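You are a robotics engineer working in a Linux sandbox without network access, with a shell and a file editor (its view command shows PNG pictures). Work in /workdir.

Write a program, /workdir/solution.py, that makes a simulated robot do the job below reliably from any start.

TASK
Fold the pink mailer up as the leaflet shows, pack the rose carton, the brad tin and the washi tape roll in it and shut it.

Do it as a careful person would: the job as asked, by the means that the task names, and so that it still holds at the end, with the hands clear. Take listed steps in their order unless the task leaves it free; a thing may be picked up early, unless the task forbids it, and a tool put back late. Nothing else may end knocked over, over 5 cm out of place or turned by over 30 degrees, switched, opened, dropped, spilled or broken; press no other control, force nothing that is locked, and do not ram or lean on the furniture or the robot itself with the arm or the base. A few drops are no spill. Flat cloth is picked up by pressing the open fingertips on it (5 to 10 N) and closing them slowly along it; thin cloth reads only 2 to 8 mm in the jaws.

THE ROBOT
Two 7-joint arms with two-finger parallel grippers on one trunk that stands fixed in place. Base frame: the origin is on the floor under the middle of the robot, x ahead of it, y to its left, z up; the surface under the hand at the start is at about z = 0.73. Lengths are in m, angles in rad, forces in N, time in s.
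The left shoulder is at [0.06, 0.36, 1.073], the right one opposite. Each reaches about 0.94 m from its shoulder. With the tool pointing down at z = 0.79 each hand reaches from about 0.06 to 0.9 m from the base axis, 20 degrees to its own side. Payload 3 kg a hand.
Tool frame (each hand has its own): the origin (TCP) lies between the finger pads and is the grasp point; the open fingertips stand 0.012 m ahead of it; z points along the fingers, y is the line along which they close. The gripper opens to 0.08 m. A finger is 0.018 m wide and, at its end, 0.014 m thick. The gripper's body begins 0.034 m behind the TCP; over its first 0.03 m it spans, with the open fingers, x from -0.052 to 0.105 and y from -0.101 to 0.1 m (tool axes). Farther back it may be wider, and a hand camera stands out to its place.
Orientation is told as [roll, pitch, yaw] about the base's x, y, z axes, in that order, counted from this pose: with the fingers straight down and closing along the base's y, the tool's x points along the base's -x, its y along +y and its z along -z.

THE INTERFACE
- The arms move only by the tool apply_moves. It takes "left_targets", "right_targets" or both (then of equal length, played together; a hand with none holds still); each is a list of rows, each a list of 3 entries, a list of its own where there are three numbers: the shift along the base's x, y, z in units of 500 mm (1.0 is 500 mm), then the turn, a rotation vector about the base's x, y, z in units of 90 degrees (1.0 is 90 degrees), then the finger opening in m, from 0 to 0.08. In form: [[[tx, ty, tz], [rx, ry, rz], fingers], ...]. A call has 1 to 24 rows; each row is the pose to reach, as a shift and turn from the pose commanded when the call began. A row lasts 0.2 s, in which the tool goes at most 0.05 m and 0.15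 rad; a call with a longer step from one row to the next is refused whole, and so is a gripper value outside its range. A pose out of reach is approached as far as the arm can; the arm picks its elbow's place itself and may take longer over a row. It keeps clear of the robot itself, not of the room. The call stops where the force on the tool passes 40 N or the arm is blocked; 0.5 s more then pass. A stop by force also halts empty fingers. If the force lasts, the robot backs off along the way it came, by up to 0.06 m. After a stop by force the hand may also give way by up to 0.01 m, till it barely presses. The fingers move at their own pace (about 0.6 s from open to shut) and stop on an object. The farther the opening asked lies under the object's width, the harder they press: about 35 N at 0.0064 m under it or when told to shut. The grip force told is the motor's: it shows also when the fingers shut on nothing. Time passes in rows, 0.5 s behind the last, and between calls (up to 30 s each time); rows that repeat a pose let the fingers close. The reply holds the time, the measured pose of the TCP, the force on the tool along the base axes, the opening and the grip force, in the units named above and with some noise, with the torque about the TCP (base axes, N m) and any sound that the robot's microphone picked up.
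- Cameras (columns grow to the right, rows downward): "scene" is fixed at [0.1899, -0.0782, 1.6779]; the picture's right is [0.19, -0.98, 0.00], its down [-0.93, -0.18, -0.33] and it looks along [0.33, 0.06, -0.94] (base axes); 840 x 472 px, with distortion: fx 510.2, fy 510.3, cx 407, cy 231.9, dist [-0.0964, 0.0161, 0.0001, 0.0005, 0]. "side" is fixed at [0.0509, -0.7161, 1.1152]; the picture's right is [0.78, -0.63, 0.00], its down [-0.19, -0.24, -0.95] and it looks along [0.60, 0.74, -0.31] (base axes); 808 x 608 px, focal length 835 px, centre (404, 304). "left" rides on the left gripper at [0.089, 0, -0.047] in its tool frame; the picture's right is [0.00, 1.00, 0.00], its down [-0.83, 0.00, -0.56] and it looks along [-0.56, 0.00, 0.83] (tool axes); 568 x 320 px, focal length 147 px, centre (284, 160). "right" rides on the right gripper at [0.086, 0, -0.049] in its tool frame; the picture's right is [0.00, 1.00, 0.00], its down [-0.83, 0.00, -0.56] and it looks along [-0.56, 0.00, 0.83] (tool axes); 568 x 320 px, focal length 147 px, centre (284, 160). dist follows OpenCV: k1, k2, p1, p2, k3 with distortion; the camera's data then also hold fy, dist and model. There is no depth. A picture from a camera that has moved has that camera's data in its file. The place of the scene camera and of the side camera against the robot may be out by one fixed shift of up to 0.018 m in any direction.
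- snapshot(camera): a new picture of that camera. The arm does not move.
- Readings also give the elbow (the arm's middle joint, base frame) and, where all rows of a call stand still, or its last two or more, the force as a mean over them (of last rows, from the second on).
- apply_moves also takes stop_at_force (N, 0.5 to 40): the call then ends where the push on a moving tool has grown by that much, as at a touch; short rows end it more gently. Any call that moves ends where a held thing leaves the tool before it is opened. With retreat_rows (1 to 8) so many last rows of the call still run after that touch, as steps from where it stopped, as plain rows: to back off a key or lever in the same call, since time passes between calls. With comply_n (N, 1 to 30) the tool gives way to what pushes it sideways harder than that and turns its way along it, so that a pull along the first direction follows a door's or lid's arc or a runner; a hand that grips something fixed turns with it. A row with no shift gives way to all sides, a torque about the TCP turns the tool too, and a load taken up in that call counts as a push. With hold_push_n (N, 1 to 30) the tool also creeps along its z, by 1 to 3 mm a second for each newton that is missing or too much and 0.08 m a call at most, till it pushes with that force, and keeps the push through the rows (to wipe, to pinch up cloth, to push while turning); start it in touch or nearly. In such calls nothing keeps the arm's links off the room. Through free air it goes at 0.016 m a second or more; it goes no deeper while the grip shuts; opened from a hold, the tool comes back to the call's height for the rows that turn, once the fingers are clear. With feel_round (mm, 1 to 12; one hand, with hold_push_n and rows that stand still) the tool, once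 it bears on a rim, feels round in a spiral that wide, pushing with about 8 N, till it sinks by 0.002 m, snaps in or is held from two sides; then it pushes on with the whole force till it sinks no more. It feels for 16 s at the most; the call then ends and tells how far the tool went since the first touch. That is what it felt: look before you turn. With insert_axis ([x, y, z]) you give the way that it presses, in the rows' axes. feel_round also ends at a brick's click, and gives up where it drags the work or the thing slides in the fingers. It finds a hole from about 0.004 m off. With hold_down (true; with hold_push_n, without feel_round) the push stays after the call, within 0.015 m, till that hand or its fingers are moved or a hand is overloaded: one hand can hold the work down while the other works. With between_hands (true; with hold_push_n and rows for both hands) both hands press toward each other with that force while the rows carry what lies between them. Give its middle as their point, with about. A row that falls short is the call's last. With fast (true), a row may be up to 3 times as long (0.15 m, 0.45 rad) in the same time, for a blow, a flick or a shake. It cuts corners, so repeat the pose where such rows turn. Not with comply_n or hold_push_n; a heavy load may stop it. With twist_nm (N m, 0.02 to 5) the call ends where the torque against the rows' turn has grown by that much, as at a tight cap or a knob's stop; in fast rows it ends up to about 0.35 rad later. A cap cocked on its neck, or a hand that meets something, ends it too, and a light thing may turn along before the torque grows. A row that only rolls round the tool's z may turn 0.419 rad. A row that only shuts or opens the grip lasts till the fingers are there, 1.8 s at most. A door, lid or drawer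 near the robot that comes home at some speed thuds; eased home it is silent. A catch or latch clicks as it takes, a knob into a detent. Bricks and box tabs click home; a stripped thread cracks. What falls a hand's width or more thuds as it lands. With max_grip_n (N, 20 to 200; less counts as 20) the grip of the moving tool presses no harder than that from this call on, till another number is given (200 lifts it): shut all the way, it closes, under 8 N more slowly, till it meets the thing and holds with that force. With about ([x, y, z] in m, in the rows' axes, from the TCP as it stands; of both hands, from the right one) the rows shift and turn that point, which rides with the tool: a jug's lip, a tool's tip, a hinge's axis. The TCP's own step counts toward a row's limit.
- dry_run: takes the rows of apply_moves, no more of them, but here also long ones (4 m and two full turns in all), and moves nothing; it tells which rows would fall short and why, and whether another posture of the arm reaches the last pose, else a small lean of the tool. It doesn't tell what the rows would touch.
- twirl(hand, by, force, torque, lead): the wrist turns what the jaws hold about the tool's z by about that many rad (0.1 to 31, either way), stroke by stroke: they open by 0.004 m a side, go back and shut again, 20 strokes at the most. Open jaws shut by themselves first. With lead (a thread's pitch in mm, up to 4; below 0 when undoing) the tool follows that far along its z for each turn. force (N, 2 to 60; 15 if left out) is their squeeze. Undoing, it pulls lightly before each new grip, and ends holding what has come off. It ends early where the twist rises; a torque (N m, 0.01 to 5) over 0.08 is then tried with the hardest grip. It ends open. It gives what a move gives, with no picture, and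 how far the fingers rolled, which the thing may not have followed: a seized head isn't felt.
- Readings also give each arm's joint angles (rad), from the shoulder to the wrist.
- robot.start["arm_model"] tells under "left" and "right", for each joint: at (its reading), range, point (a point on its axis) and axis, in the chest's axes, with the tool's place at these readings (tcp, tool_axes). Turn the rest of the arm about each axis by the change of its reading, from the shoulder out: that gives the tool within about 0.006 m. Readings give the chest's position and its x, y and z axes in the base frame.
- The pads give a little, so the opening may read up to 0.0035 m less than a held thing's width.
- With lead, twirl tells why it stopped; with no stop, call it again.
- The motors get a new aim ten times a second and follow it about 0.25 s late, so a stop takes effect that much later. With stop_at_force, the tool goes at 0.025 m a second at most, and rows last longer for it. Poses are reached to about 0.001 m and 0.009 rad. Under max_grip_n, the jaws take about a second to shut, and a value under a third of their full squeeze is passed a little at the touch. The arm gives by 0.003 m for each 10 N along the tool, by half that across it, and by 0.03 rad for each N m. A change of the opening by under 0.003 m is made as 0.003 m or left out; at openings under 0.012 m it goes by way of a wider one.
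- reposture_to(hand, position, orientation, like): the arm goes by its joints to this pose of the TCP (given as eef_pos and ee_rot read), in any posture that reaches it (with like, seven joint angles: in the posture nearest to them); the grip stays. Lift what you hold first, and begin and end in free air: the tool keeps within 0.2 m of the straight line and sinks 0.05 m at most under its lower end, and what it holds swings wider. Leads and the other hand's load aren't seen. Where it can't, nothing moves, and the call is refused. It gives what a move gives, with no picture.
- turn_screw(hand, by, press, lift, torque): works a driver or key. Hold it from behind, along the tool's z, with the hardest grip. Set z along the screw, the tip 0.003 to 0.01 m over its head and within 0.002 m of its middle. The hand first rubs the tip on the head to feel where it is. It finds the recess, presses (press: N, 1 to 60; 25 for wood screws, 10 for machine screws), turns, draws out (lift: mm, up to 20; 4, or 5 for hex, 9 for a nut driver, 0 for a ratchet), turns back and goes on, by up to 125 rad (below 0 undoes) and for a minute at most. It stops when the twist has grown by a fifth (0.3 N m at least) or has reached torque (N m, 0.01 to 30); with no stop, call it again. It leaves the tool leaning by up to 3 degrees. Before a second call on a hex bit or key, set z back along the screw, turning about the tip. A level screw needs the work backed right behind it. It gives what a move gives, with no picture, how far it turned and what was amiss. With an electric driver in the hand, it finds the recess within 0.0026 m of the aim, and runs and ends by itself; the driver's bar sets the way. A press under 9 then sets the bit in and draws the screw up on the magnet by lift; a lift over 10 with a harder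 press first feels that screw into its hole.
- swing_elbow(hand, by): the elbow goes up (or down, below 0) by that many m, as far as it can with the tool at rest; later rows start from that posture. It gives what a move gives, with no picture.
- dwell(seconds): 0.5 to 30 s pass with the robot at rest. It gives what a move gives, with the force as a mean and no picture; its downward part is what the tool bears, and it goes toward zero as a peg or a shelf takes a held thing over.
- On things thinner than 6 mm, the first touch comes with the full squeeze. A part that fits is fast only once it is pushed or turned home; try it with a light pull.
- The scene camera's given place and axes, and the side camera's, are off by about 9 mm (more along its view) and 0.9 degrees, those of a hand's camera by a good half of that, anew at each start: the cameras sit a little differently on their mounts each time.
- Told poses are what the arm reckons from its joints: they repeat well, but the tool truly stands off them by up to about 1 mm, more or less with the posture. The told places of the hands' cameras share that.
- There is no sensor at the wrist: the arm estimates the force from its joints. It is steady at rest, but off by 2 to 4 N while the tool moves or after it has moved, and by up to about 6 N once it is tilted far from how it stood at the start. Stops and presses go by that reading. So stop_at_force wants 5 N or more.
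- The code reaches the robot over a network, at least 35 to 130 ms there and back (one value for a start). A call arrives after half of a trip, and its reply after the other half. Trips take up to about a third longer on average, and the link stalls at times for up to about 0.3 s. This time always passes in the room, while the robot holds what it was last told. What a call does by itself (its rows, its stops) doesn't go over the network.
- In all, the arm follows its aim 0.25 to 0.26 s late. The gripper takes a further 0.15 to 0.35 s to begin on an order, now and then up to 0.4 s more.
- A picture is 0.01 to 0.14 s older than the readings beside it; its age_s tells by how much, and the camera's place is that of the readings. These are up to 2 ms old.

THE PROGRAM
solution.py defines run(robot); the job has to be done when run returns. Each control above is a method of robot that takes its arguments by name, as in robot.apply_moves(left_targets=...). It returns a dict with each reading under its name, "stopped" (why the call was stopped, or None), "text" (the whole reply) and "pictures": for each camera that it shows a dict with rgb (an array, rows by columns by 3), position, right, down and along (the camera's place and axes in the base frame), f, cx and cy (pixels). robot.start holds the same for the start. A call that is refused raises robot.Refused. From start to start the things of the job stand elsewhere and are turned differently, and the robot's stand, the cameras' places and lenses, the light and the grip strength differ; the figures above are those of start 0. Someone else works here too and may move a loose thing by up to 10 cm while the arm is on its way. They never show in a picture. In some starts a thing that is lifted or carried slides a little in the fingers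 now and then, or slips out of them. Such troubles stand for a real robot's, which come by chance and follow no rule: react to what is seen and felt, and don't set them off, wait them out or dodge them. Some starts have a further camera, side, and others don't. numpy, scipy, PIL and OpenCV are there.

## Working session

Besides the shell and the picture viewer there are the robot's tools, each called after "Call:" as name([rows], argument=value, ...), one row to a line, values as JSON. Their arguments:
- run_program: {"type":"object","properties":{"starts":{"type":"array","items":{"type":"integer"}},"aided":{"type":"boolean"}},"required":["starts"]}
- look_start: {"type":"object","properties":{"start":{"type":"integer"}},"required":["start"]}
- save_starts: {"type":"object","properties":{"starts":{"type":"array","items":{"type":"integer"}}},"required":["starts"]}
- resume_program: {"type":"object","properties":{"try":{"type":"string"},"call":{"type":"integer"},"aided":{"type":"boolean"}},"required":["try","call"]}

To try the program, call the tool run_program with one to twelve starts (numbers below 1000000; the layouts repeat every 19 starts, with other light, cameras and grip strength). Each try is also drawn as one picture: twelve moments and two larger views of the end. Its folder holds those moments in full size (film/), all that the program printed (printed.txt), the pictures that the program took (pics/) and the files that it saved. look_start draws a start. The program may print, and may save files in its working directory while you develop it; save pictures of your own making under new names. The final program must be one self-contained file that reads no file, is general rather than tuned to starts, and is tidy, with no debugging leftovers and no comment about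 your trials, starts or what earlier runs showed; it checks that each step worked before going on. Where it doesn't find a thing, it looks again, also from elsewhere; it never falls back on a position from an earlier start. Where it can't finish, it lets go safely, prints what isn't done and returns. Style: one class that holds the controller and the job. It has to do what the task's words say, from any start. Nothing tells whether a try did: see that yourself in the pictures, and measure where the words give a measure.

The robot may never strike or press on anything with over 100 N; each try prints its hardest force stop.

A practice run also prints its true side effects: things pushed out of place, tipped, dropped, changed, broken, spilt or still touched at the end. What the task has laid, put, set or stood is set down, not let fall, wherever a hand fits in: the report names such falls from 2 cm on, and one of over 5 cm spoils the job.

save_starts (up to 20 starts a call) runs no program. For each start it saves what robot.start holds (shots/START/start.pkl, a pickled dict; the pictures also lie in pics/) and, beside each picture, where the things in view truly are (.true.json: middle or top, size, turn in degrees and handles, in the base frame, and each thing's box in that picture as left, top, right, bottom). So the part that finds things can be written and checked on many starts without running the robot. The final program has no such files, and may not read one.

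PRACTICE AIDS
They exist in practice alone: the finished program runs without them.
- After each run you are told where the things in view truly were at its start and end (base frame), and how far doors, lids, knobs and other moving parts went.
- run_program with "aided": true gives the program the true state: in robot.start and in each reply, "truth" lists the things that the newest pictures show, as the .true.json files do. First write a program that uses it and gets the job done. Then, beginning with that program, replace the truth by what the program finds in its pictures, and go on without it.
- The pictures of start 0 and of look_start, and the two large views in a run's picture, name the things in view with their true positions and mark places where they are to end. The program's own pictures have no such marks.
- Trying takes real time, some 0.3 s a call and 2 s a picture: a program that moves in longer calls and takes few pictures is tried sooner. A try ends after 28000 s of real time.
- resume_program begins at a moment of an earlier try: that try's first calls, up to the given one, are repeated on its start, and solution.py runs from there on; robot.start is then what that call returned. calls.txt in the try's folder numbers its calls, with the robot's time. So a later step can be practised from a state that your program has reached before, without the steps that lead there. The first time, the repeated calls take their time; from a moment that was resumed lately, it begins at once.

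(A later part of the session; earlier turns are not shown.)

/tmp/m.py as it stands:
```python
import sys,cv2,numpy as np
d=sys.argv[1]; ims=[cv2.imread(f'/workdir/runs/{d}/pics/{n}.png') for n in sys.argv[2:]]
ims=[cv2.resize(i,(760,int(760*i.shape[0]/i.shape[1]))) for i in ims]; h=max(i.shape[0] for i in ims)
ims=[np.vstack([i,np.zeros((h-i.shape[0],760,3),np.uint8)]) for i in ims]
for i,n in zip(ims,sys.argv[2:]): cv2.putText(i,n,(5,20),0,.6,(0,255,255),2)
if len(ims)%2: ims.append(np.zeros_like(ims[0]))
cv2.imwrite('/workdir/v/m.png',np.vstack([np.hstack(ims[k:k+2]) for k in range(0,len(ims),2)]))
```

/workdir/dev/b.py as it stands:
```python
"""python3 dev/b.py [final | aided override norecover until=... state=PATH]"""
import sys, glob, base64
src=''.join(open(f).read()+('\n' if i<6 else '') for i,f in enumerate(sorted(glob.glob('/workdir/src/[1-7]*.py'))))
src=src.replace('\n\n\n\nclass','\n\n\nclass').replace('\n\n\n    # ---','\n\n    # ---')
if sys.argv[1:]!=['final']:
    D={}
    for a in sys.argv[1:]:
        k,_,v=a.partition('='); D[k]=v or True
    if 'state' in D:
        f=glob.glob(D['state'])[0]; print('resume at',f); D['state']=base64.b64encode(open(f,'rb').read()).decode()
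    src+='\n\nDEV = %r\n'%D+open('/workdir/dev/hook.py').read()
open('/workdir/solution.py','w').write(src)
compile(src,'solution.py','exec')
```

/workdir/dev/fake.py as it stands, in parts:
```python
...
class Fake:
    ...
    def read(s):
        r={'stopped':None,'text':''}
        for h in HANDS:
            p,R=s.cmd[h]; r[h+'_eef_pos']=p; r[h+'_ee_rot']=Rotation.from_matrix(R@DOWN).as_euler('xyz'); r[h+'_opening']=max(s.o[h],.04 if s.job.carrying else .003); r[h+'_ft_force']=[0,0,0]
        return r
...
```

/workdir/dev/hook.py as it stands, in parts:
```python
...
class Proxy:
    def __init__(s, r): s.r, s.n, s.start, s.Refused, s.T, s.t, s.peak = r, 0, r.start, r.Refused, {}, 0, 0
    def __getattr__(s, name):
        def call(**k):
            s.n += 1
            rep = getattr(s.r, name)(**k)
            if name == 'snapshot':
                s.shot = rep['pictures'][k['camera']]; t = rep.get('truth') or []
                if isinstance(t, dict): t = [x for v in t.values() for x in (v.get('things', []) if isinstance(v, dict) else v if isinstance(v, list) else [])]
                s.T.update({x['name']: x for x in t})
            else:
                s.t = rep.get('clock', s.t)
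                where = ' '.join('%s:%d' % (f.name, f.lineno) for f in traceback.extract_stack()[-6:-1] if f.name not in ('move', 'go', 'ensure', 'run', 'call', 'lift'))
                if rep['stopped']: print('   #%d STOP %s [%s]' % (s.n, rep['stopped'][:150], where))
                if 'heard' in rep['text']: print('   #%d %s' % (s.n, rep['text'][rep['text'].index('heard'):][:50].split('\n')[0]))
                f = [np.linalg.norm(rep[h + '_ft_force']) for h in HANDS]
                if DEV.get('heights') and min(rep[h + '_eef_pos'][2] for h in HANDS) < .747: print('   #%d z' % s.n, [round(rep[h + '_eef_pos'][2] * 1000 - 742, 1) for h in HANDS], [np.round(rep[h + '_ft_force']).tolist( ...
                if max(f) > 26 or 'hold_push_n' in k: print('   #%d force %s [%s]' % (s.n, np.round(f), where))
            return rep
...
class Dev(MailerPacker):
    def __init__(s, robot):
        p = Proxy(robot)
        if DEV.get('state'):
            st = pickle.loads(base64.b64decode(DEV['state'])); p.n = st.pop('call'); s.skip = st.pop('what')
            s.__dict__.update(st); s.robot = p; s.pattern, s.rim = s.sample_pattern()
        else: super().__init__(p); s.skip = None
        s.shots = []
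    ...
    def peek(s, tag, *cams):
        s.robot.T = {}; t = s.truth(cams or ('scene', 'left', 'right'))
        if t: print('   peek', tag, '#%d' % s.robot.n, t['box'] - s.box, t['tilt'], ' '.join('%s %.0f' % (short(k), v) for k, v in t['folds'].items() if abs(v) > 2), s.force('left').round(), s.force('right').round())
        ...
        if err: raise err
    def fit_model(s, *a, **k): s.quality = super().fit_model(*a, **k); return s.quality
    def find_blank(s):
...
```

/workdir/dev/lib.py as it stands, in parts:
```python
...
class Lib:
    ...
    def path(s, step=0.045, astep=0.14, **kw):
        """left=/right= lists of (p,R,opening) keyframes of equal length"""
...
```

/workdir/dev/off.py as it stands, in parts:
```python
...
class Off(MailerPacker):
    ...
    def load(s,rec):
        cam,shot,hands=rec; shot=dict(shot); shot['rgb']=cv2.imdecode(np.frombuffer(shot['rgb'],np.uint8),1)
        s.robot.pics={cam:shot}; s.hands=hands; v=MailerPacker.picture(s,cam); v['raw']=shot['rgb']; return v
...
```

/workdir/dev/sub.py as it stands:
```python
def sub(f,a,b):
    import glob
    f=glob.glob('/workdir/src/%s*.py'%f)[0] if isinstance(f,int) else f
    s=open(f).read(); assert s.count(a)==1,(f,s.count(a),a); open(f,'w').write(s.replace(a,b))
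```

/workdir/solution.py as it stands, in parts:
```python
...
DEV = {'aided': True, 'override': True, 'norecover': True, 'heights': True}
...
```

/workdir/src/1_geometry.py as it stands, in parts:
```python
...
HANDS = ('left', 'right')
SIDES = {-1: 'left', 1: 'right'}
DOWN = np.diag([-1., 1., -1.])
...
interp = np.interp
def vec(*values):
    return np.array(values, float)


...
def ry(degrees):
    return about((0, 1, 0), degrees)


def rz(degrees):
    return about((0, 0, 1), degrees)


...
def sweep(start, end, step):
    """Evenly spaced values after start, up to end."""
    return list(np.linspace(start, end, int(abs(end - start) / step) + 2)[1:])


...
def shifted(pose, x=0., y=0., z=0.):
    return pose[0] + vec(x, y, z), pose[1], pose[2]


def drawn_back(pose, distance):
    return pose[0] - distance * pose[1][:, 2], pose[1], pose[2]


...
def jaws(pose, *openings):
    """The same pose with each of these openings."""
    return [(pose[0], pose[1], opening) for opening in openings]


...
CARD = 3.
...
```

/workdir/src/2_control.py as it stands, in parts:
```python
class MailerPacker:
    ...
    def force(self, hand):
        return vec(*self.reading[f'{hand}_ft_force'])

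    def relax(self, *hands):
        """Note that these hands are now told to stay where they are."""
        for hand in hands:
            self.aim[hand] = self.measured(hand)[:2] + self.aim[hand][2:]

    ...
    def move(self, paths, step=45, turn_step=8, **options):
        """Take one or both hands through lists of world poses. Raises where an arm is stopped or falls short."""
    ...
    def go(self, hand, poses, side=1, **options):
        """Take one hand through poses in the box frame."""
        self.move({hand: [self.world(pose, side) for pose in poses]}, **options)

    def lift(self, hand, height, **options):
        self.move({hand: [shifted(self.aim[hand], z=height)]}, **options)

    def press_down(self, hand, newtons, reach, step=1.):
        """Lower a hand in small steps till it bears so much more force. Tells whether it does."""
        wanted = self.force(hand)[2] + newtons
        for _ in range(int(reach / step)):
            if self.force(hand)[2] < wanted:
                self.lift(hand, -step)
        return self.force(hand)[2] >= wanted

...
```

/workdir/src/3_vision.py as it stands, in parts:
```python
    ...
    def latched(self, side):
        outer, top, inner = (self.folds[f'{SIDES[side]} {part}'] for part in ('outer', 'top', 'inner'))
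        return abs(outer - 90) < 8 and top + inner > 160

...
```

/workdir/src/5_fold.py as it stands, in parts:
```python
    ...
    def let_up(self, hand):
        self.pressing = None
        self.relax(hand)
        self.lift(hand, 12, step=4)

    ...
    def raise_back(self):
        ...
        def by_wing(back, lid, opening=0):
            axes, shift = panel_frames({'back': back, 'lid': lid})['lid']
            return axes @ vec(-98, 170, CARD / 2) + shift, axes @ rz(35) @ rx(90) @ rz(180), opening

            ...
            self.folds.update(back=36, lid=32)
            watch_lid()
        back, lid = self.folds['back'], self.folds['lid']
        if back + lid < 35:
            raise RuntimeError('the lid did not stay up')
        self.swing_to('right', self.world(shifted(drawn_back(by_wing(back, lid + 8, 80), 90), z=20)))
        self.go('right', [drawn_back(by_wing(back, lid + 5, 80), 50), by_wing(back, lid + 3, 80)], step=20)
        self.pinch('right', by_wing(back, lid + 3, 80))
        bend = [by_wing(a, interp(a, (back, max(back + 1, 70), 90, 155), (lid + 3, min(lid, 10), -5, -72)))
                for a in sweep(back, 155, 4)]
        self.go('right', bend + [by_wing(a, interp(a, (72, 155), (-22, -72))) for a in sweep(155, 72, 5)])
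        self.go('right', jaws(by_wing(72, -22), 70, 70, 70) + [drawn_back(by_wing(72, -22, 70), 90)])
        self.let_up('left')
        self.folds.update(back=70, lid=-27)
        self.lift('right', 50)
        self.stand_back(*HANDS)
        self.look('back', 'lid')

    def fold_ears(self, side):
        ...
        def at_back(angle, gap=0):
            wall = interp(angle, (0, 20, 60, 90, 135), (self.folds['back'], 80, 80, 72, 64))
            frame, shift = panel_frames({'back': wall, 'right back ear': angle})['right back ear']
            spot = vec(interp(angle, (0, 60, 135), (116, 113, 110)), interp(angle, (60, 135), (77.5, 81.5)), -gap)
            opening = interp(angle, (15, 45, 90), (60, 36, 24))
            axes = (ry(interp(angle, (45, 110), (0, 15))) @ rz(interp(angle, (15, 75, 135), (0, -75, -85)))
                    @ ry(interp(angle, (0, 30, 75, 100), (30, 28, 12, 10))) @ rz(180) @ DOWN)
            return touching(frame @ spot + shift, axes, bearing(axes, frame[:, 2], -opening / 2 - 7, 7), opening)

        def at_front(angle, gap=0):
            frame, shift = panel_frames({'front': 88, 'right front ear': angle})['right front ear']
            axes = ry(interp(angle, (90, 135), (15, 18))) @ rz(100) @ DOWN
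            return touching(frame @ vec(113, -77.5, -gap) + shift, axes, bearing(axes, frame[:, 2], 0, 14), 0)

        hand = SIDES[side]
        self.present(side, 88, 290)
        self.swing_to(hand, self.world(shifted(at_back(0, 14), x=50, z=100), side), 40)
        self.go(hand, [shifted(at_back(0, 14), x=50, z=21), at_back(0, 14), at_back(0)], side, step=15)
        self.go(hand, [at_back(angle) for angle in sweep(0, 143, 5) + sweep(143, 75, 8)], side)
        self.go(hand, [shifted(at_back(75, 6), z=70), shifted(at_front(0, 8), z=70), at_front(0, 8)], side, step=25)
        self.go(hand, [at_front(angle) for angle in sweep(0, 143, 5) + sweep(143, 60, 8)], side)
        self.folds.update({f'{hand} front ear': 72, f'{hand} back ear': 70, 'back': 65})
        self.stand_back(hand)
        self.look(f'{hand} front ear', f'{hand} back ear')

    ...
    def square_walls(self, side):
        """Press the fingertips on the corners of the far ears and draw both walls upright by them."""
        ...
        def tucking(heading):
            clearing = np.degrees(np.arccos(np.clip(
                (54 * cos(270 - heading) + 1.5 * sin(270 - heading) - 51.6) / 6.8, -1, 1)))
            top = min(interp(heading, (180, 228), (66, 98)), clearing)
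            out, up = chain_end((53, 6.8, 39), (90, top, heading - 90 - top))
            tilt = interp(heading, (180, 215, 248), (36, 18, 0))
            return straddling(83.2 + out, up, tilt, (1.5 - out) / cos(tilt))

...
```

```bash
cd /workdir && cat dev/sub.py && python3 - <<'E'
import sys; sys.path.insert(0,'dev')
from sub import sub
sub(1,"        self.pressing = None\n        self.obstacles","        self.pressing = None\n        self.clicked = False\n        self.locked = set()\n        self.obstacles")
sub(2,"""            self.aim.update(batch[-1])
""","""            self.aim.update(batch[-1])
            self.clicked |= 'click' in self.reading['text']
""")
sub(2,'''    def press_down(self, hand, newtons, reach, step=1.):
        """Lower a hand in small steps till it bears so much more force. Tells whether it does."""
        wanted = self.force(hand)[2] + newtons
''','''    def press_down(self, hand, wanted, reach, step=1.):
        """Lower a hand in small steps till it reads this upward force. Tells whether it does."""
''')
sub(5,"if not self.press_down(hand, newtons - (self.force(hand)[2] - unloaded), 10):","if not self.press_down(hand, unloaded + newtons, 10):")
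sub(6,"self.press_down('right', 15, 20, step=2)","self.press_down('right', self.force('right')[2] + 15, 20, step=2)")
sub(5,'''        self.go(hand, [tucking(heading) for heading in sweep(180, 248, 4) + sweep(248, 270, 2) + [270] * 2], side)
        self.press_down(hand, 16, 10, step=2.5)
        self.relax(hand)
        self.move({hand: jaws(self.aim[hand], 15, 15, 15)})
        self.press_down(hand, 18, 22, step=2)
        self.relax(hand)
        self.move({hand: jaws(shifted(self.aim[hand], z=2), 22, 30)})
        self.lift(hand, 60, step=20)
''','''        unloaded, self.clicked = self.force(hand)[2], False
        self.go(hand, [tucking(heading) for heading in sweep(180, 248, 4) + sweep(248, 270, 2) + [270] * 2], side)
        for opening in (9.6, 13, 9, 13, 7, 13):
            self.move({hand: jaws(self.aim[hand], opening, opening)})
            self.press_down(hand, unloaded + 17, 14, step=2)
            if self.clicked and opening == 13:
                self.locked.add(side)
                break
        self.lift(hand, 5, step=3)
        self.move({hand: jaws(self.aim[hand], 22, 30)})
        self.lift(hand, 60, step=20)
''')
sub(3,'''    def latched(self, side):
        outer, top, inner = (self.folds[f'{SIDES[side]} {part}'] for part in ('outer', 'top', 'inner'))
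        return abs(outer - 90) < 8 and top + inner > 160
''','''    def latched(self, side):
        return side in self.locked
''')
E
python3 - <<'E'
s=open('/workdir/dev/hook.py').read()
s=s.replace("                if max(f) > 26","""                if DEV.get('trace') and any(t in where for t in DEV['trace'].split(',')): print('   #%d' % s.n, where.split()[-1], ' '.join('%s z%.1f o%.1f g%.0f %s' % (h[0], rep[h + '_eef_pos'][2] * 1000 - 730, rep[h + '_opening'] * 1000, rep[h + '_grasp_force'], np.round(rep[h + '_ft_force']).astype(int)) for h in HANDS))
                if max(f) > 26""")
s=s.replace("s.__dict__.update(st); s.robot = p;","super().__init__(p); s.__dict__.update(st); s.robot = p;")
open('/workdir/dev/hook.py','w').write(s)
E
python3 - <<'E'
s=open('/workdir/dev/hook.py').read()
s=s.replace("super().__init__(p); s.__dict__.update(st); s.robot = p;","s.clicked = False; s.locked = set(); s.__dict__.update(st); s.robot = p;")
open('/workdir/dev/hook.py','w').write(s)
E
python3 dev/b.py aided override norecover trace=roll_side_in,pack state='runs/055*/state_0222*' until='pack the brad tin'
```

```text
def sub(f,a,b):
    import glob
    f=glob.glob('/workdir/src/%s*.py'%f)[0] if isinstance(f,int) else f
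    s=open(f).read(); assert s.count(a)==1,(f,s.count(a),a); open(f,'w').write(s.replace(a,b))
resume at runs/055_start5/state_0222_roll_the_right_wall_in.pkl
Traceback (most recent call last):
  File "<stdin>", line 3, in <module>
  File "/workdir/dev/sub.py", line 4, in sub
    s=open(f).read(); assert s.count(a)==1,(f,s.count(a),a); open(f,'w').write(s.replace(a,b))
                             ^^^^^^^^^^^^^
AssertionError: ('/workdir/src/1_geometry.py', 0, '        self.pressing = None\n        self.obstacles')
```

Call:
resume_program(try="055_start5", call=222, aided=true)

```text
start 5: the program ran to its end; ended at 599 s after 184 calls; force stops 0; side effects: none; picture: runs/056_start5/film.png
truly, at the start (base frame, m): pink mailer middle [0.463, -0.127, 0.731], turned -36.0 degrees; rose carton middle [0.619, 0.23, 0.746], turned -84.0 degrees; pink mailer inside top [0.465, -0.124, 0.733], turned -36.0 degrees; brad tin middle [0.529, 0.231, 0.746], turned -90.0 degrees; washi tape roll middle [0.439, 0.231, 0.746], turned -90.0 degrees; small project board middle [0.529, 0.231, 0.733], turned -90.0 degrees; pink mailer right wall top middle [0.576, -0.209, 0.731], turned to -0.0 degrees (shut 90.0, open 0.0); pink mailer right outer wall middle [0.552, -0.192, 0.731], turned to -0.0 degrees (shut 90.0, open 0.0); pink mailer right inner wall middle [0.599, -0.227, 0.731], turned to -0.0 degrees (shut 90.0, open 0.0); pink mailer right back ear middle [0.591, -0.125, 0.731], turned to 0.0 degrees (shut 90.0, open 0.0); pink mailer right front ear middle [0.5, -0.249, 0.731], turned to -0.0 degrees (shut 90.0, open 0.0); pink mailer front wall middle [0.417, -0.19, 0.731], turned to 0.0 degrees (shut 90.0, open 0.0); pink mailer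 back wall middle [0.509, -0.064, 0.731], turned to -0.0 degrees (shut 90.0, open 0.0); pink mailer tuck flap middle [0.597, 0.056, 0.731], turned to -0.0 degrees (shut 90.0, open 0.0); pink mailer right lid wing middle [0.628, -0.055, 0.731], turned to 0.0 degrees (shut 90.0, open 0.0); pink mailer lid middle [0.554, -0.002, 0.731], turned to -0.0 degrees (shut 90.0, open 0.0)
truly, at the end (base frame, m): pink mailer middle [0.509, -0.142, 0.731], turned -85.0 degrees; rose carton middle [0.619, 0.23, 0.746], turned -84.0 degrees; pink mailer inside top [0.513, -0.142, 0.733], turned -85.0 degrees; brad tin middle [0.529, 0.231, 0.746], turned -90.0 degrees; washi tape roll middle [0.439, 0.231, 0.746], turned -90.0 degrees; pink mailer right inner wall middle [0.517, -0.235, 0.787], turned to 55.9 degrees (shut 90.0, open 0.0); pink mailer left lid wing middle [0.613, -0.041, 0.811], turned to -1.4 degrees (shut 90.0, open 0.0); pink mailer right wall top middle [0.52, -0.259, 0.774], turned to 54.9 degrees (shut 90.0, open 0.0); pink mailer left inner wall middle [0.495, 0.024, 0.751], turned to -0.1 degrees (shut 90.0, open 0.0); pink mailer left back ear middle [0.544, -0.048, 0.762], turned to 61.9 degrees (shut 90.0, open 0.0); pink mailer left wall top middle [0.497, -0.004, 0.745], turned to -0.1 degrees (shut 90.0, open 0.0); pink mailer left front ear middle [0.46, -0.058, 0.763], turned to 68.4 degrees (shut 90.0, open 0.0); pink mailer right front ear middle [0.476, -0.23, 0.763], turned to 75.9 degrees (shut 90.0, open 0.0); pink mailer right lid wing middle [0.629, -0.223, 0.812], turned to 0.1 degrees (shut 90.0, open 0.0); pink mailer right outer wall middle [0.518, -0.243, 0.751], turned to 47.9 degrees (shut 90.0, open 0.0); pink mailer left outer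 wall middle [0.5, -0.033, 0.738], turned to 13.5 degrees (shut 90.0, open 0.0)
truly, parts that move: pink mailer right wall top turns from 90 (shut) to 0 (open) degrees: -0 at the start, -0 to 98.6 on the way, 54.9 at the end; pink mailer right outer wall turns from 90 (shut) to 0 (open) degrees: -0 at the start, -0 to 95.2 on the way, 47.9 at the end; pink mailer right inner wall turns from 90 (shut) to 0 (open) degrees: -0 at the start, -0 to 108.8 on the way, 55.9 at the end; pink mailer right back ear turns from 90 (shut) to 0 (open) degrees: 0 at the start, -19.1 to 131.1 on the way, 74.9 at the end; pink mailer right front ear turns from 90 (shut) to 0 (open) degrees: -0 at the start, -1 to 132.7 on the way, 75.9 at the end; pink mailer front wall turns from 90 (shut) to 0 (open) degrees: 0 at the start, 0 to 88.9 on the way, 68 at the end; pink mailer back wall turns from 90 (shut) to 0 (open) degrees: -0 at the start, -0 to 143.6 on the way, 66.9 at the end; pink mailer tuck flap turns from 90 (shut) to 0 (open) degrees: -0 at the start, -0 to 3.9 on the way, 1.3 at the end
lls 0.1s q=0.70  [ 496. -150.  -89.]  moved [ 1. -5.  1.] err [0.3 2.  0.1] |  | LFear 80+25 LBear 62+44 Lout 14+77 Ltop -0+67 Linn -0+20
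     OVERRIDE
   #377 pin_down:709 l z51.1 o57.3 g0 [ 1  1 -1] r z70.9 o80.0 g0 [-2 -1 13]
   #378 square_walls:985 l z51.3 o57.3 g0 [1 1 0] r z71.0 o33.4 g2 [-7 -3 29]
   #378 force [ 2. 30.] [roll_side_in:1020 square_walls:985]
   #379 square_walls:987 l z51.1 o57.3 g0 [1 1 0] r z71.1 o33.2 g2 [-4 -2 14]
   #379 force [ 1. 15.] [roll_side_in:1020 square_walls:987]
   #380 roll_side_in:1021 l z31.3 o28.6 g0 [ 0  0 -1] r z71.1 o33.0 g2 [-3 -1 14]
   #381 roll_side_in:1021 l z29.7 o9.9 g0 [-1 -2  1] r z71.1 o33.0 g1 [-3 -1 14]
   #382 press_down:249 l z27.5 o9.9 g0 [ 0 -2 -1] r z71.1 o33.0 g2 [-3 -1 14]
   #383 press_down:249 l z25.1 o9.9 g0 [ 1 -1  1] r z71.0 o33.0 g1 [-3 -1 14]
   #384 press_down:249 l z23.1 o9.9 g0 [ 1 -1  1] r z71.0 o33.0 g2 [-3 -1 14]
   #385 press_down:249 l z20.0 o9.9 g0 [ 0 -1  1] r z71.0 o33.0 g2 [-3 -1 14]
   #386 roll_side_in:1024 l z20.1 o14.9 g0 [ 0 -1  1] r z71.0 o33.0 g1 [-3 -1 14]
   #387 press_down:249 l z19.9 o14.9 g0 [0 0 4] r z71.0 o32.9 g2 [-2 -1 14]
   #388 press_down:249 l z20.1 o14.9 g0 [-1  0  9] r z71.0 o32.9 g1 [-2 -1 14]
   #389 press_down:249 l z20.0 o14.9 g0 [ 0  0 12] r z71.0 o32.9 g1 [-2 -2 13]
   #390 press_down:249 l z19.4 o14.9 g0 [ 2  1 16] r z71.0 o32.9 g1 [-2 -2 13]
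   #391 press_down:249 l z19.0 o14.9 g0 [ 3  0 18] r z71.0 o32.9 g1 [-2 -2 13]
   #392 press_down:249 l z18.7 o14.9 g0 [ 3  1 22] r z71.0 o32.9 g1 [-2 -2 13]
   #393 roll_side_in:1027 l z18.7 o29.9 g0 [ 5  2 18] r z70.9 o32.9 g1 [-2 -2 13]
   #394 roll_side_in:1028 l z70.4 o29.9 g0 [ 0 -1 -2] r z70.8 o32.9 g2 [-2 -2 18]
   #395 let_up:724 l z70.0 o29.9 g0 [ 1 -1 -2] r z78.7 o32.5 g0 [2 1 0]
   #396 stand_back:702 l z69.9 o29.9 g0 [ 1 -1 -2] r z161.2 o32.5 g0 [1 0 1]
   #397 swing_to:300 l z69.9 o29.9 g0 [ 2 -2  0] r z199.9 o32.5 g0 [0 1 1]
   #398 swing_to:310 l z69.7 o29.9 g0 [ 1 -1  0] r z199.9 o79.9 g0 [1 1 0]
   #399 stand_back:702 l z154.4 o29.9 g0 [ 1 -2  0] r z199.7 o79.9 g0 [2 0 0]
   #400 swing_to:300 l z199.7 o29.9 g0 [ 1  0 -1] r z199.8 o79.9 g0 [1 1 1]
   #401 swing_to:310 l z199.7 o80.0 g0 [ 1 -1 -2] r z199.9 o79.9 g0 [1 0 1]
  #404 t=594 roll_side_in 0.2s q=0.77  [ 509. -142.  -85.]  moved [13.  8.  4.] err [0.4 0.6 0.2] | Lout 14 Ltop -0 Linn -0 | LFear 68+21 LBear 62+28 Ltop -0+11 Linn -0-6 RFear 76+14 RBear 75+15 Rtop 55-11 Rinn 56+8
     OVERRIDE
Not done: could not roll the left wall in
```

```bash
cd /workdir; head -90 runs/056_start5/printed.txt | cut -c1-200; grep -n "pressing = None" src/*
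```

```text
== #222 t=0 roll the right wall in
   #223 move_holder:738 l z43.1 o2.9 g32 [0 1 0] r z200.4 o79.9 g0 [1 1 1]
  #226 t=356 carry 0.1s q=0.62  [495. -60. -90.] tilt 1 moved [ 0.8  2.6 -0. ] err [-0.3 -3.3  0.2] |  | 
     OVERRIDE
   #227 swing_to:300 l z43.1 o2.9 g31 [ 0  0 -2] r z115.7 o79.9 g0 [2 1 0]
   #228 swing_to:310 l z43.1 o2.9 g31 [ 0  0 -2] r z115.8 o24.5 g0 [0 1 1]
   #229 move_holder:738 l z41.9 o2.9 g31 [0 1 7] r z115.8 o24.5 g0 [0 1 1]
   #230 roll_side_in:1014 l z41.9 o2.9 g31 [0 0 7] r z52.2 o52.3 g0 [ 0 -1  3]
   #231 roll_side_in:1015 l z41.9 o2.9 g31 [0 1 7] r z52.5 o57.5 g0 [2 1 2]
   #232 move_holder:738 l z42.1 o2.9 g31 [ 0  0 -3] r z52.5 o57.5 g1 [2 0 2]
   #233 move_holder:738 l z189.7 o29.9 g0 [ 0 -2 -1] r z52.4 o57.4 g1 [1 1 2]
   #234 swing_to:300 l z147.4 o29.9 g0 [ 1 -1  0] r z52.4 o57.4 g0 [0 0 2]
   #235 swing_to:310 l z147.9 o79.7 g0 [ 0 -1  0] r z52.4 o57.5 g0 [1 1 2]
  #238 t=372 square_walls 0.1s q=0.68  [495. -58. -90.]  moved [ 0.  2. -0.] err [ 1.  -0.1  0.1] |  | RFear 100+4 RBear 99+7
     OVERRIDE
   #239 pin_down:709 l z68.1 o79.6 g0 [0 0 3] r z52.4 o57.4 g0 [1 0 2]
   #244 square_walls:985 l z64.0 o32.1 g0 [ 3  2 14] r z51.9 o57.5 g0 [1 1 2]
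   #245 square_walls:987 l z63.9 o32.1 g0 [ 2  1 14] r z51.9 o57.5 g0 [1 1 3]
   #245 force [15.  3.] [roll_side_in:1020 square_walls:987]
   #246 STOP stopped in row 16 (right hand): the held thing left the tool; the commanded pose is now the measured one [roll_side_in:1021]
   #246 roll_side_in:1021 l z63.9 o31.8 g0 [ 3  0 14] r z32.7 o28.5 g2 [1 0 2]
   #247 roll_side_in:1021 l z63.8 o32.0 g0 [ 2  1 14] r z30.7 o10.3 g5 [2 0 4]
   #248 press_down:249 l z63.8 o32.0 g0 [ 2  1 14] r z29.7 o10.4 g5 [0 1 7]
   #249 press_down:249 l z63.8 o32.0 g0 [ 2  1 14] r z27.0 o10.5 g6 [-1  1  8]
   #250 press_down:249 l z63.8 o32.0 g0 [ 2  1 14] r z24.9 o10.5 g6 [-1  0  7]
   #251 press_down:249 l z63.8 o32.0 g0 [ 2  1 14] r z23.7 o10.5 g6 [-2  0 12]
   #252 roll_side_in:1024 l z63.9 o31.9 g0 [ 2  1 14] r z23.9 o15.4 g0 [0 0 0]
   #253 press_down:249 l z63.9 o32.0 g0 [ 3  0 14] r z23.7 o15.4 g0 [-4 -2 16]
   #254 press_down:249 l z63.9 o32.0 g0 [ 3  1 14] r z23.6 o15.4 g0 [-3 -3 20]
   #255 roll_side_in:1027 l z63.9 o32.0 g0 [ 2  1 14] r z23.7 o30.4 g0 [-2 -2 16]
   #256 roll_side_in:1028 l z63.9 o31.9 g0 [ 2  1 15] r z78.2 o30.4 g0 [1 1 1]
   #257 let_up:724 l z69.7 o32.1 g0 [ 0  0 -2] r z77.7 o30.4 g0 [1 0 1]
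   #258 stand_back:702 l z158.7 o32.1 g0 [ 2  0 -3] r z77.2 o30.4 g0 [1 1 0]
   #259 swing_to:300 l z199.9 o32.1 g0 [ 1 -2 -1] r z77.3 o30.4 g0 [1 1 0]
   #260 swing_to:310 l z199.9 o79.9 g0 [ 0 -2  0] r z77.4 o30.4 g0 [1 1 0]
   #261 stand_back:702 l z199.8 o79.9 g0 [ 0 -1  0] r z156.9 o30.4 g0 [ 2  0 -1]
   #262 swing_to:300 l z199.9 o79.9 g0 [-1  0 -1] r z199.8 o30.4 g0 [1 1 1]
   #263 swing_to:310 l z199.9 o79.9 g0 [-1  0 -1] r z200.0 o79.8 g0 [0 1 1]
  #266 t=414 roll_side_in 0.2s q=0.76  [494. -59. -91.]  moved [-2.  -0.9 -1.1] err [-0.9  1.   0.1] | Rout 90 Rtop 70 Rinn 108 | LFear 69+20 LBear 71+19 Rtop 70+6 Rinn 108-18
     OVERRIDE
== #266 t=414 roll the left wall in
   #267 swing_to:300 l z199.9 o79.9 g0 [ 0 -1 -1] r z125.8 o79.8 g0 [0 1 1]
   #268 swing_to:310 l z199.9 o79.9 g0 [ 0 -1 -1] r z125.8 o39.8 g0 [0 1 1]
  #271 t=418 hold_front 0.1s q=0.76  [494. -59. -91.]  moved [ 0.9 -1.  -0.1] err [0.6 1.8 0.2] | fro 82 | 
   #272 hold_front:755 l z200.0 o79.9 g0 [ 0 -1  0] r z44.0 o39.8 g0 [0 2 2]
   #274 move_holder:738 l z199.9 o79.9 g0 [-1 -1  0] r z45.5 o2.9 g31 [1 2 2]
   #275 carry:779 l z199.7 o79.9 g0 [1 1 0] r z45.3 o2.9 g31 [2 2 1]
  #278 t=423 carry 0.1s q=0.64  [ 496. -127.  -90.]  moved [ 1. -2.  0.] err [-0.3  2.3 -0.4] |  | 
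   #279 swing_to:300 l z115.1 o79.9 g0 [0 0 0] r z45.2 o2.9 g31 [1 2 0]
   #280 swing_to:310 l z116.2 o24.2 g0 [ 0  0 -1] r z45.2 o2.9 g31 [1 2 0]
   #281 move_holder:738 l z116.3 o24.2 g0 [ 0  0 -1] r z44.6 o2.9 g31 [ 0  1 11]
   #282 roll_side_in:1014 l z51.4 o52.2 g0 [-1  2 -1] r z44.6 o2.9 g32 [ 1  2 10]
   #283 roll_side_in:1015 l z52.4 o57.2 g1 [0 1 0] r z44.6 o2.9 g30 [ 0  1 11]
   #284 roll_side_in:1021 l z32.1 o28.4 g0 [ 0 -1  0] r z44.5 o2.9 g31 [ 1  1 10]
   #285 roll_side_in:1021 l z30.4 o10.4 g0 [ 0 -2  2] r z44.5 o2.9 g31 [ 1  1 10]
   #286 press_down:249 l z28.0 o10.4 g1 [ 0 -1  2] r z44.5 o2.9 g31 [ 1  1 10]
   #287 press_down:249 l z25.4 o10.4 g0 [ 0 -2  1] r z44.5 o2.9 g31 [ 0  1 11]
   #288 press_down:249 l z23.5 o10.5 g0 [ 1 -1  1] r z44.5 o2.9 g30 [ 0  1 10]
   #289 press_down:249 l z20.9 o10.4 g0 [ 1 -1  2] r z44.5 o2.9 g31 [ 0  1 10]
   #290 roll_side_in:1024 l z21.1 o15.3 g0 [ 0 -2  1] r z44.5 o2.9 g31 [ 1  1 10]
   #291 press_down:249 l z19.0 o15.6 g1 [0 0 3] r z44.5 o2.9 g31 [ 0  1 11]
   #292 press_down:249 l z16.9 o15.6 g0 [2 0 2] r z44.5 o2.9 g31 [ 1  1 10]
   #293 press_down:249 l z16.2 o15.6 g1 [2 1 5] r z44.5 o2.9 g31 [ 1  1 10]
   #294 press_down:249 l z16.0 o15.5 g1 [1 1 9] r z44.5 o2.9 g30 [ 1  1 11]
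   #295 press_down:249 l z15.8 o15.5 g0 [ 0  0 11] r z44.5 o2.9 g30 [ 2  1 11]
   #296 press_down:249 l z15.5 o15.5 g0 [ 1  1 15] r z44.5 o2.9 g31 [ 3  1 10]
   #297 press_down:249 l z15.4 o15.5 g0 [ 0  1 19] r z44.5 o2.9 g32 [ 4  1 10]
   #298 press_down:249 l z15.3 o15.9 g2 [ 0  2 24] r z44.5 o2.9 g31 [ 4  1 10]
   #299 roll_side_in:1027 l z15.1 o28.8 g0 [ 1 -6 16] r z44.7 o2.9 g31 [ 2  3 12]
   #300 roll_side_in:1028 l z66.4 o29.7 g0 [ 1  0 -1] r z44.7 o2.9 g31 [ 2  2 12]
   #301 move_holder:738 l z66.2 o29.7 g0 [ 1  0 -1] r z44.9 o2.9 g31 [1 2 1]
   #302 stand_back:702 l z153.8 o29.7 g0 [ 0 -2  0] r z44.9 o2.9 g31 [2 1 0]
   #303 swing_to:300 l z200.0 o29.7 g0 [ 1  0 -1] r z45.0 o2.9 g31 [2 0 1]
   #304 swing_to:310 l z199.6 o80.0 g0 [ 0  0 -1] r z44.9 o2.9 g31 [2 1 1]
  #307 t=463 roll_side_in 0.2s q=0.69  [ 495. -127.  -90.]  moved [-0.7 -2.3  0.4] err [ 0.1  2.7 -0. ] |  | bac 81+5 lid -30-7 LFear 68+21 Rtop 63+7 Rinn 81+27
     OVERRIDE
   #308 move_holder:738 l z199.6 o80.0 g0 [ 0 -1  0] r z43.3 o2.9 g31 [1 3 1]
  #311 t=465 carry 0.3s q=0.49 FAILED [ 494. -127.  -90.] tilt 6 moved [-1.  0.  0.] err [1. 0. 0.] |  | fro 81-6
     OVERRIDE
   #312 swing_to:300 l z115.1 o80.0 g0 [ 1  0 -2] r z43.4 o2.9 g31 [1 2 1]
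   #313 swing_to:310 l z116.0 o24.7 g0 [ 1  0 -2] r z43.4 o2.9 g31 [1 2 1]
   #314 move_holder:738 l z116.1 o24.7 g0 [ 1  0 -2] r z43.2 o2.9 g31 [ 1  1 12]
   #315 roll_side_in:1014 l z51.5 o51.8 g0 [-1  2  0] r z43.1 o2.9 g32 [ 1  2 11]
   #316 roll_side_in:1015 l z52.5 o57.8 g0 [ 0  2 -1] r z43.0 o2.9 g31 [ 1  2 12]
   #317 move_holder:738 l z52.5 o57.8 g0 [ 0  2 -1] r z43.0 o2.9 g31 [1 1 1]
   #318 move_holder:738 l z52.2 o57.8 g0 [ 1  2 -1] r z190.7 o29.9 g0 [1 2 0]
   #319 swing_to:300 l z52.3 o57.8 g0 [ 1  2 -2] r z147.0 o29.9 g0 [0 1 1]
   #320 swing_to:310 l z52.3 o57.8 g0 [ 1  2 -2] r z147.4 o80.0 g0 [0 0 1]
  #323 t=483 square_walls 0.1s q=0.53  [ 499. -137.  -86.]  moved [  4. -10.   4.] err [ 0.1  2.7 -0.1] |  | LFear 73+33 LBear 62+44 Lout 14+75 Ltop -0+61 Linn -0+15 RFear 70+19 RBear 70+19 Rtop 52+10
     OVERRIDE
src/2_control.py:16:        self.pressing = None
src/5_fold.py:28:        self.pressing = None
src/7_run.py:5:        self.holder = self.pressing = None
```

```bash
cd /workdir && python3 - <<'E'
import pickle,glob,numpy as np
np.set_printoptions(precision=1,suppress=True)
for f in sorted(glob.glob('runs/055*/look_02[2-9]*.pkl')+glob.glob('runs/055*/look_030*.pkl')+glob.glob('runs/056*/look_02*.pkl')+glob.glob('runs/056*/look_030*.pkl')):
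    d=pickle.load(open(f,'rb')); t=d['truth']
    print(f[5:8],f[-8:-4],d['caller'],t['box'],t['tilt'],{k:round(v) for k,v in t['folds'].items() if 'left' in k or k in('front','back')})
E
ls runs/056_start5/pics | head -60 | tr '\n' ' '; cat dev/m.py
```

```text
055 0222 raise_side [495. -61. -90.] 0 {'front': 75, 'back': 59, 'left front ear': 68, 'left back ear': 63, 'left outer': 39, 'left top': 1, 'left inner': 1}
055 0226 carry [495. -61. -90.] 0 {'front': 75, 'back': 59, 'left front ear': 68, 'left back ear': 63, 'left outer': 39, 'left top': 1, 'left inner': 1}
055 0238 square_walls [495. -59. -90.] 0 {'front': 74, 'back': 59, 'left front ear': 68, 'left back ear': 63, 'left top': 1, 'left inner': 1}
055 0266 roll_side_in [495. -60. -90.] 0 {'left back ear': 74, 'left wing': -1, 'left outer': 37, 'left top': 1, 'left inner': 1}
055 0271 hold_front [495. -60. -90.] 0 {'front': 87, 'back': 82, 'left wing': -1, 'left top': 1, 'left inner': 1}
055 0278 carry [ 495. -127.  -90.] 0 {'front': 88, 'back': 82, 'left front ear': 80, 'left inner': 1}
055 0303 roll_side_in [ 495. -127.  -90.] 0 {'front': 88, 'back': 87, 'left front ear': 89, 'left outer': 89, 'left top': 90, 'left inner': 90}
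055 0307 carry [480. -58. -90.] 0 {'front': 88, 'back': 87, 'left front ear': 89, 'left outer': 89, 'left top': 90, 'left inner': 90}
056 0226 carry [495. -60. -90.] 1 {'front': 74, 'back': 59, 'left front ear': 68, 'left back ear': 62, 'left outer': 40, 'left top': 1, 'left inner': 1}
056 0238 square_walls [495. -58. -90.] 0 {'front': 74, 'back': 59, 'left front ear': 68, 'left back ear': 62, 'left top': 1, 'left inner': 1}
056 0266 roll_side_in [494. -59. -91.] 0 {'left front ear': 69, 'left back ear': 71, 'left wing': -2, 'left outer': 30, 'left top': 1, 'left inner': 1}
056 0271 hold_front [494. -59. -91.] 0 {'front': 82, 'back': 83, 'left wing': -2, 'left top': 1, 'left inner': 1}
056 0278 carry [ 496. -127.  -90.] 0 {'front': 87, 'back': 82, 'left front ear': 68, 'left wing': -2}
056 0307 roll_side_in [ 495. -127.  -90.] 0 {'front': 88, 'back': 81, 'left front ear': 68, 'left wing': -2}
260_scene.json 260_scene.png 262_left.json 262_left.png 263_right.json 263_right.png 264_scene.json 264_scene.png 274_left.json 274_left.png 275_right.json 275_right.png 276_scene.json 276_scene.png 303_left.json 303_left.png 304_right.json 304_right.png 305_scene.json 305_scene.png 308_left.json 308_left.png 309_right.json 309_right.png 310_scene.json 310_scene.png 315_left.json 315_left.png 316_right.json 316_right.png 317_scene.json 317_scene.png 345_left.json 345_left.png 346_right.json 346_right.png 347_scene.json 347_scene.png 349_left.json 349_left.png 350_right.json 350_right.png 351_scene.json 351_scene.png 361_left.json 361_left.png 362_right.json 362_right.png 363_scene.json 363_scene.png 391_left.json 391_left.png 392_right.json 392_right.png 393_scene.json 393_scene.png 396_left.json 396_left.png 397_right.json 397_right.png import sys,cv2,numpy as np,glob
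d=glob.glob('/workdir/runs/%s*'%sys.argv[1])[0]; ims=[cv2.imread(d+'/pics/'+n+'.png') for n in sys.argv[2:]]
ims=[cv2.resize(i,(760,int(760*i.shape[0]/i.shape[1]))) for i in ims]; h=max(i.shape[0] for i in ims)
ims=[np.vstack([i,np.zeros((h-i.shape[0],760,3),np.uint8)]) for i in ims]
for i,n in zip(ims,sys.argv[2:]): cv2.putText(i,n,(5,20),0,.6,(0,255,255),2)
if len(ims)%2: ims.append(np.zeros_like(ims[0]))
cv2.imwrite('/workdir/v/m.png',np.vstack([np.hstack(ims[k:k+2]) for k in range(0,len(ims),2)]))
```

```bash
cd /workdir && cp -r src src_v1
python3 - <<'E'
import sys; sys.path.insert(0,'dev')
from sub import sub
sub(2,"        self.pressing = None\n        self.obstacles","        self.pressing = None\n        self.clicked = False\n        self.locked = set()\n        self.obstacles")
sub(2,"""            self.aim.update(batch[-1])
""","""            self.aim.update(batch[-1])
            self.clicked |= 'click' in self.reading['text']
""")
sub(2,'''    def press_down(self, hand, newtons, reach, step=1.):
        """Lower a hand in small steps till it bears so much more force. Tells whether it does."""
        wanted = self.force(hand)[2] + newtons
''','''    def press_down(self, hand, wanted, reach, step=1.):
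        """Lower a hand in small steps till it reads this upward force. Tells whether it does."""
''')
sub(5,"if not self.press_down(hand, newtons - (self.force(hand)[2] - unloaded), 10):","if not self.press_down(hand, unloaded + newtons, 10):")
sub(6,"self.press_down('right', 15, 20, step=2)","self.press_down('right', self.force('right')[2] + 15, 20, step=2)")
sub(5,'''        self.go(hand, [tucking(heading) for heading in sweep(180, 248, 4) + sweep(248, 270, 2) + [270] * 2], side)
        self.press_down(hand, 16, 10, step=2.5)
        self.relax(hand)
        self.move({hand: jaws(self.aim[hand], 15, 15, 15)})
        self.press_down(hand, 18, 22, step=2)
        self.relax(hand)
        self.move({hand: jaws(shifted(self.aim[hand], z=2), 22, 30)})
        self.lift(hand, 60, step=20)
''','''        unloaded, self.clicked = self.force(hand)[2], False
        self.go(hand, [tucking(heading) for heading in sweep(180, 248, 4) + sweep(248, 270, 2) + [270] * 2], side)
        self.press_down(hand, unloaded + 12, 14, step=2)
        for _ in range(3):
            for opening in (6, 13):
                self.move({hand: jaws(self.aim[hand], opening, opening)})
                self.press_down(hand, unloaded + 14, 6, step=1.5)
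            if self.clicked:
                self.locked.add(side)
                break
        self.lift(hand, 5, step=3)
        self.move({hand: jaws(self.aim[hand], 22, 30)})
        self.lift(hand, 60, step=20)
''')
sub(3,'''    def latched(self, side):
        outer, top, inner = (self.folds[f'{SIDES[side]} {part}'] for part in ('outer', 'top', 'inner'))
        return abs(outer - 90) < 8 and top + inner > 160
''','''    def latched(self, side):
        return side in self.locked
''')
# plan (g)
sub(5,'''        bend = [by_wing(a, interp(a, (back, max(back + 1, 70), 90, 155), (lid + 3, min(lid, 10), -5, -72)))
                for a in sweep(back, 155, 4)]
        self.go('right', bend + [by_wing(a, interp(a, (72, 155), (-22, -72))) for a in sweep(155, 72, 5)])
        self.go('right', jaws(by_wing(72, -22), 70, 70, 70) + [drawn_back(by_wing(72, -22, 70), 90)])
        self.let_up('left')
        self.folds.update(back=70, lid=-27)
''','''        self.go('right', [by_wing(a, interp(a, (back, max(back + 1, 70), 90, 145), (lid + 3, min(lid, 10), -5, -58)))
                          for a in sweep(back, 145, 4)])
        self.let_up('left')
        self.go('left', [shifted(hold, y=-10, z=45), shifted(hold, y=-130, z=110)])
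        self.go('right', [by_wing(a, -58) for a in sweep(145, 165, 3)])
        self.go('right', [by_wing(a, -58) for a in sweep(165, 176, 3)])
        self.go('right', [by_wing(a, interp(a, (96, 176), (-20, -58))) for a in sweep(176, 96, 5)])
        self.go('right', jaws(by_wing(96, -20), 50, 50, 50) + [drawn_back(by_wing(96, -20, 50), 90)])
        self.folds.update(back=94, lid=-22)
''')
sub(5,"return axes @ vec(-98, 170, CARD / 2) + shift","return axes @ vec(-93, 170, CARD / 2) + shift")
sub(5,'''            wall = interp(angle, (0, 20, 60, 90, 135), (self.folds['back'], 80, 80, 72, 64))
''','''            wall = interp(angle, (0, 20, 90, 160), (self.folds['back'], 88, 88, 84))
''')
sub(5,"spot = vec(interp(angle, (0, 60, 135), (116, 113, 110)), interp(angle, (60, 135), (77.5, 81.5)), -gap)","spot = vec(interp(angle, (0, 60), (116, 114)), interp(angle, (45, 110), (77.5, 70)), -gap)")
sub(5,"axes = (ry(interp(angle, (45, 110), (0, 15))) @ rz(interp(angle, (15, 75, 135), (0, -75, -85)))\n                    @ ry(interp(angle, (0, 30, 75, 100), (30, 28, 12, 10))) @ rz(180) @ DOWN)",
      "axes = (ry(interp(angle, (45, 110), (0, 12))) @ rz(interp(angle, (15, 75, 135), (0, -75, -85)))\n                    @ ry(interp(angle, (0, 30, 75, 110, 150), (30, 28, 12, 10, 16))) @ rz(180) @ DOWN)")
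sub(5,"axes = ry(interp(angle, (90, 135), (15, 18))) @ rz(100) @ DOWN","axes = ry(interp(angle, (90, 160), (15, 22))) @ rz(100) @ DOWN")
sub(5,"        self.go(hand, [at_back(angle) for angle in sweep(0, 143, 5) + sweep(143, 75, 8)], side)\n        self.go(hand, [shifted(at_back(75, 6), z=70)",
"""        self.go(hand, [at_back(angle) for angle in sweep(0, 45, 5)], side)
        self.go(hand, [at_back(angle) for angle in sweep(45, 100, 5)], side)
        self.go(hand, [at_back(angle) for angle in sweep(100, 143, 5)], side)
        self.go(hand, [at_back(angle) for angle in sweep(143, 170, 5)], side)
        self.go(hand, [at_back(angle) for angle in sweep(170, 75, 8)], side)
        self.go(hand, [shifted(at_back(75, 6), z=70)""")
sub(5,"        self.go(hand, [at_front(angle) for angle in sweep(0, 143, 5) + sweep(143, 60, 8)], side)\n        self.folds.update({f'{hand} front ear': 72, f'{hand} back ear': 70, 'back': 65})",
"""        self.go(hand, [at_front(angle) for angle in sweep(0, 170, 5)], side)
        self.go(hand, [at_front(angle) for angle in sweep(170, 75, 8)], side)
        self.folds.update({f'{hand} front ear': 86, f'{hand} back ear': 86, 'back': 89})""")
s=open('/workdir/dev/hook.py').read()
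s=s.replace("    def fit_model(s, *a","""    def go(s, *a, **k):
        super().go(*a, **k); f = traceback.extract_stack()[-2]
        if f.name in DEV.get('peek', '').split(','): s.peek('%s:%d' % (f.name, f.lineno))
    def fit_model(s, *a""")
open('/workdir/dev/hook.py','w').write(s)
E
python3 dev/b.py aided override norecover peek=raise_back,fold_ears state='runs/055*/state_0065*' until='fold the left ears in'
```

```text
resume at runs/055_start5/state_0065_raise_the_back_wall.pkl
```

Call:
resume_program(try="055_start5", call=65, aided=true)

```text
start 5: the program ran to its end; ended at 127 s after 26 calls; force stops 1, the hardest at 40 N; side effects: swap box is still touched; picture: runs/057_start5/film.png
truly, at the start (base frame, m): pink mailer middle [0.463, -0.127, 0.731], turned -36.0 degrees; rose carton middle [0.619, 0.23, 0.746], turned -84.0 degrees; pink mailer inside top [0.465, -0.124, 0.733], turned -36.0 degrees; brad tin middle [0.529, 0.231, 0.746], turned -90.0 degrees; washi tape roll middle [0.439, 0.231, 0.746], turned -90.0 degrees; small project board middle [0.529, 0.231, 0.733], turned -90.0 degrees; pink mailer right wall top middle [0.576, -0.209, 0.731], turned to -0.0 degrees (shut 90.0, open 0.0); pink mailer right outer wall middle [0.552, -0.192, 0.731], turned to -0.0 degrees (shut 90.0, open 0.0); pink mailer right inner wall middle [0.599, -0.227, 0.731], turned to -0.0 degrees (shut 90.0, open 0.0); pink mailer right back ear middle [0.591, -0.125, 0.731], turned to 0.0 degrees (shut 90.0, open 0.0); pink mailer right front ear middle [0.5, -0.249, 0.731], turned to -0.0 degrees (shut 90.0, open 0.0); pink mailer front wall middle [0.417, -0.19, 0.731], turned to 0.0 degrees (shut 90.0, open 0.0); pink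 mailer back wall middle [0.509, -0.064, 0.731], turned to -0.0 degrees (shut 90.0, open 0.0); pink mailer tuck flap middle [0.597, 0.056, 0.731], turned to -0.0 degrees (shut 90.0, open 0.0); pink mailer right lid wing middle [0.628, -0.055, 0.731], turned to 0.0 degrees (shut 90.0, open 0.0); pink mailer lid middle [0.554, -0.002, 0.731], turned to -0.0 degrees (shut 90.0, open 0.0)
truly, at the end (base frame, m): pink mailer middle [0.475, -0.059, 0.732], turned 180.0 degrees; rose carton middle [0.619, 0.23, 0.746], turned -84.0 degrees; pink mailer inside top [0.475, -0.063, 0.733], turned 180.0 degrees; brad tin middle [0.529, 0.231, 0.746], turned -90.0 degrees; washi tape roll middle [0.439, 0.231, 0.746], turned -90.0 degrees; pink mailer front wall middle [0.475, 0.002, 0.756], turned to 67.7 degrees (shut 90.0, open 0.0); pink mailer right front ear middle [0.373, 0.003, 0.755], turned to -1.0 degrees (shut 90.0, open 0.0); pink mailer right outer wall middle [0.365, -0.059, 0.732], turned to 0.0 degrees (shut 90.0, open 0.0); pink mailer back wall middle [0.475, -0.137, 0.731], turned to -0.0 degrees (shut 90.0, open 0.0); pink mailer right wall top middle [0.335, -0.058, 0.732], turned to 0.0 degrees (shut 90.0, open 0.0); pink mailer tuck flap middle [0.474, -0.285, 0.753], turned to 0.5 degrees (shut 90.0, open 0.0); pink mailer right back ear middle [0.372, -0.135, 0.732], turned to 0.1 degrees (shut 90.0, open 0.0); pink mailer left front ear middle [0.578, 0.001, 0.755], turned to -1.0 degrees (shut 90.0, open 0.0); pink mailer left outer wall middle [0.585, -0.06, 0.732], turned to 0.0 degrees (shut 90.0, open 0.0); pink mailer lid middle [0.474, -0.213, 0.74], turned to 9.8 degrees (shut 90.0, open 0.0); pink mailer right inner wall middle [0.306,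 -0.058, 0.732], turned to 0.0 degrees (shut 90.0, open 0.0)
truly, parts that move: pink mailer right wall top turns from 90 (shut) to 0 (open) degrees: -0 at the start, -0 to -0 on the way, 0 at the end; pink mailer right outer wall turns from 90 (shut) to 0 (open) degrees: -0 at the start, -0 to -0 on the way, 0 at the end; pink mailer right inner wall turns from 90 (shut) to 0 (open) degrees: -0 at the start, -0 to -0 on the way, 0 at the end; pink mailer right back ear turns from 90 (shut) to 0 (open) degrees: 0 at the start, 0 to 0.1 on the way, 0.1 at the end; pink mailer right front ear turns from 90 (shut) to 0 (open) degrees: -0 at the start, -1 to -0 on the way, -1 at the end; pink mailer front wall turns from 90 (shut) to 0 (open) degrees: 0 at the start, 0 to 67.8 on the way, 67.7 at the end; pink mailer back wall turns from 90 (shut) to 0 (open) degrees: -0 at the start, -0 to 13.1 on the way, -0 at the end; pink mailer tuck flap turns from 90 (shut) to 0 (open) degrees: -0 at the start, -0 to 5.7 on the way, 0.5 at the end
== #65 t=0 raise the back wall
  #72 t=107 raise_back 0.1s q=0.85  [ 475.  -60. -180.]  moved [ 1.  -0.2  0.6] err [-1.6 -1.1 -0.4] |  | 
   peek raise_back:884 #83 [1.6 1.1 0.4] 0 fro 68 [-2.  4. 19.] [ 1. -3. -0.]
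   peek raise_back:885 #87 [ 1.6  0.1 -0.6] 0 fro 68 bac 13 lid 37 tuc 6 [-2.  4. 18.] [ 1. -2.  1.]
   #88 STOP stopped in row 2 (left hand): the force on the tool passed its limit at 40 N (the readings are from after the stop); the commanded pose is now the mea [raise_back:887]
raise the back wall: stopped in row 2 (left hand): the force on the tool passed its limit at 40 N (the readings are from after the stop); the commanded pose is now the measured one
   peek trouble #91 [1.6 2.1 0.4] 0 fro 68 lid 10 [ 0.  0. -1.] [ 0. -0.  0.]
dev end
```

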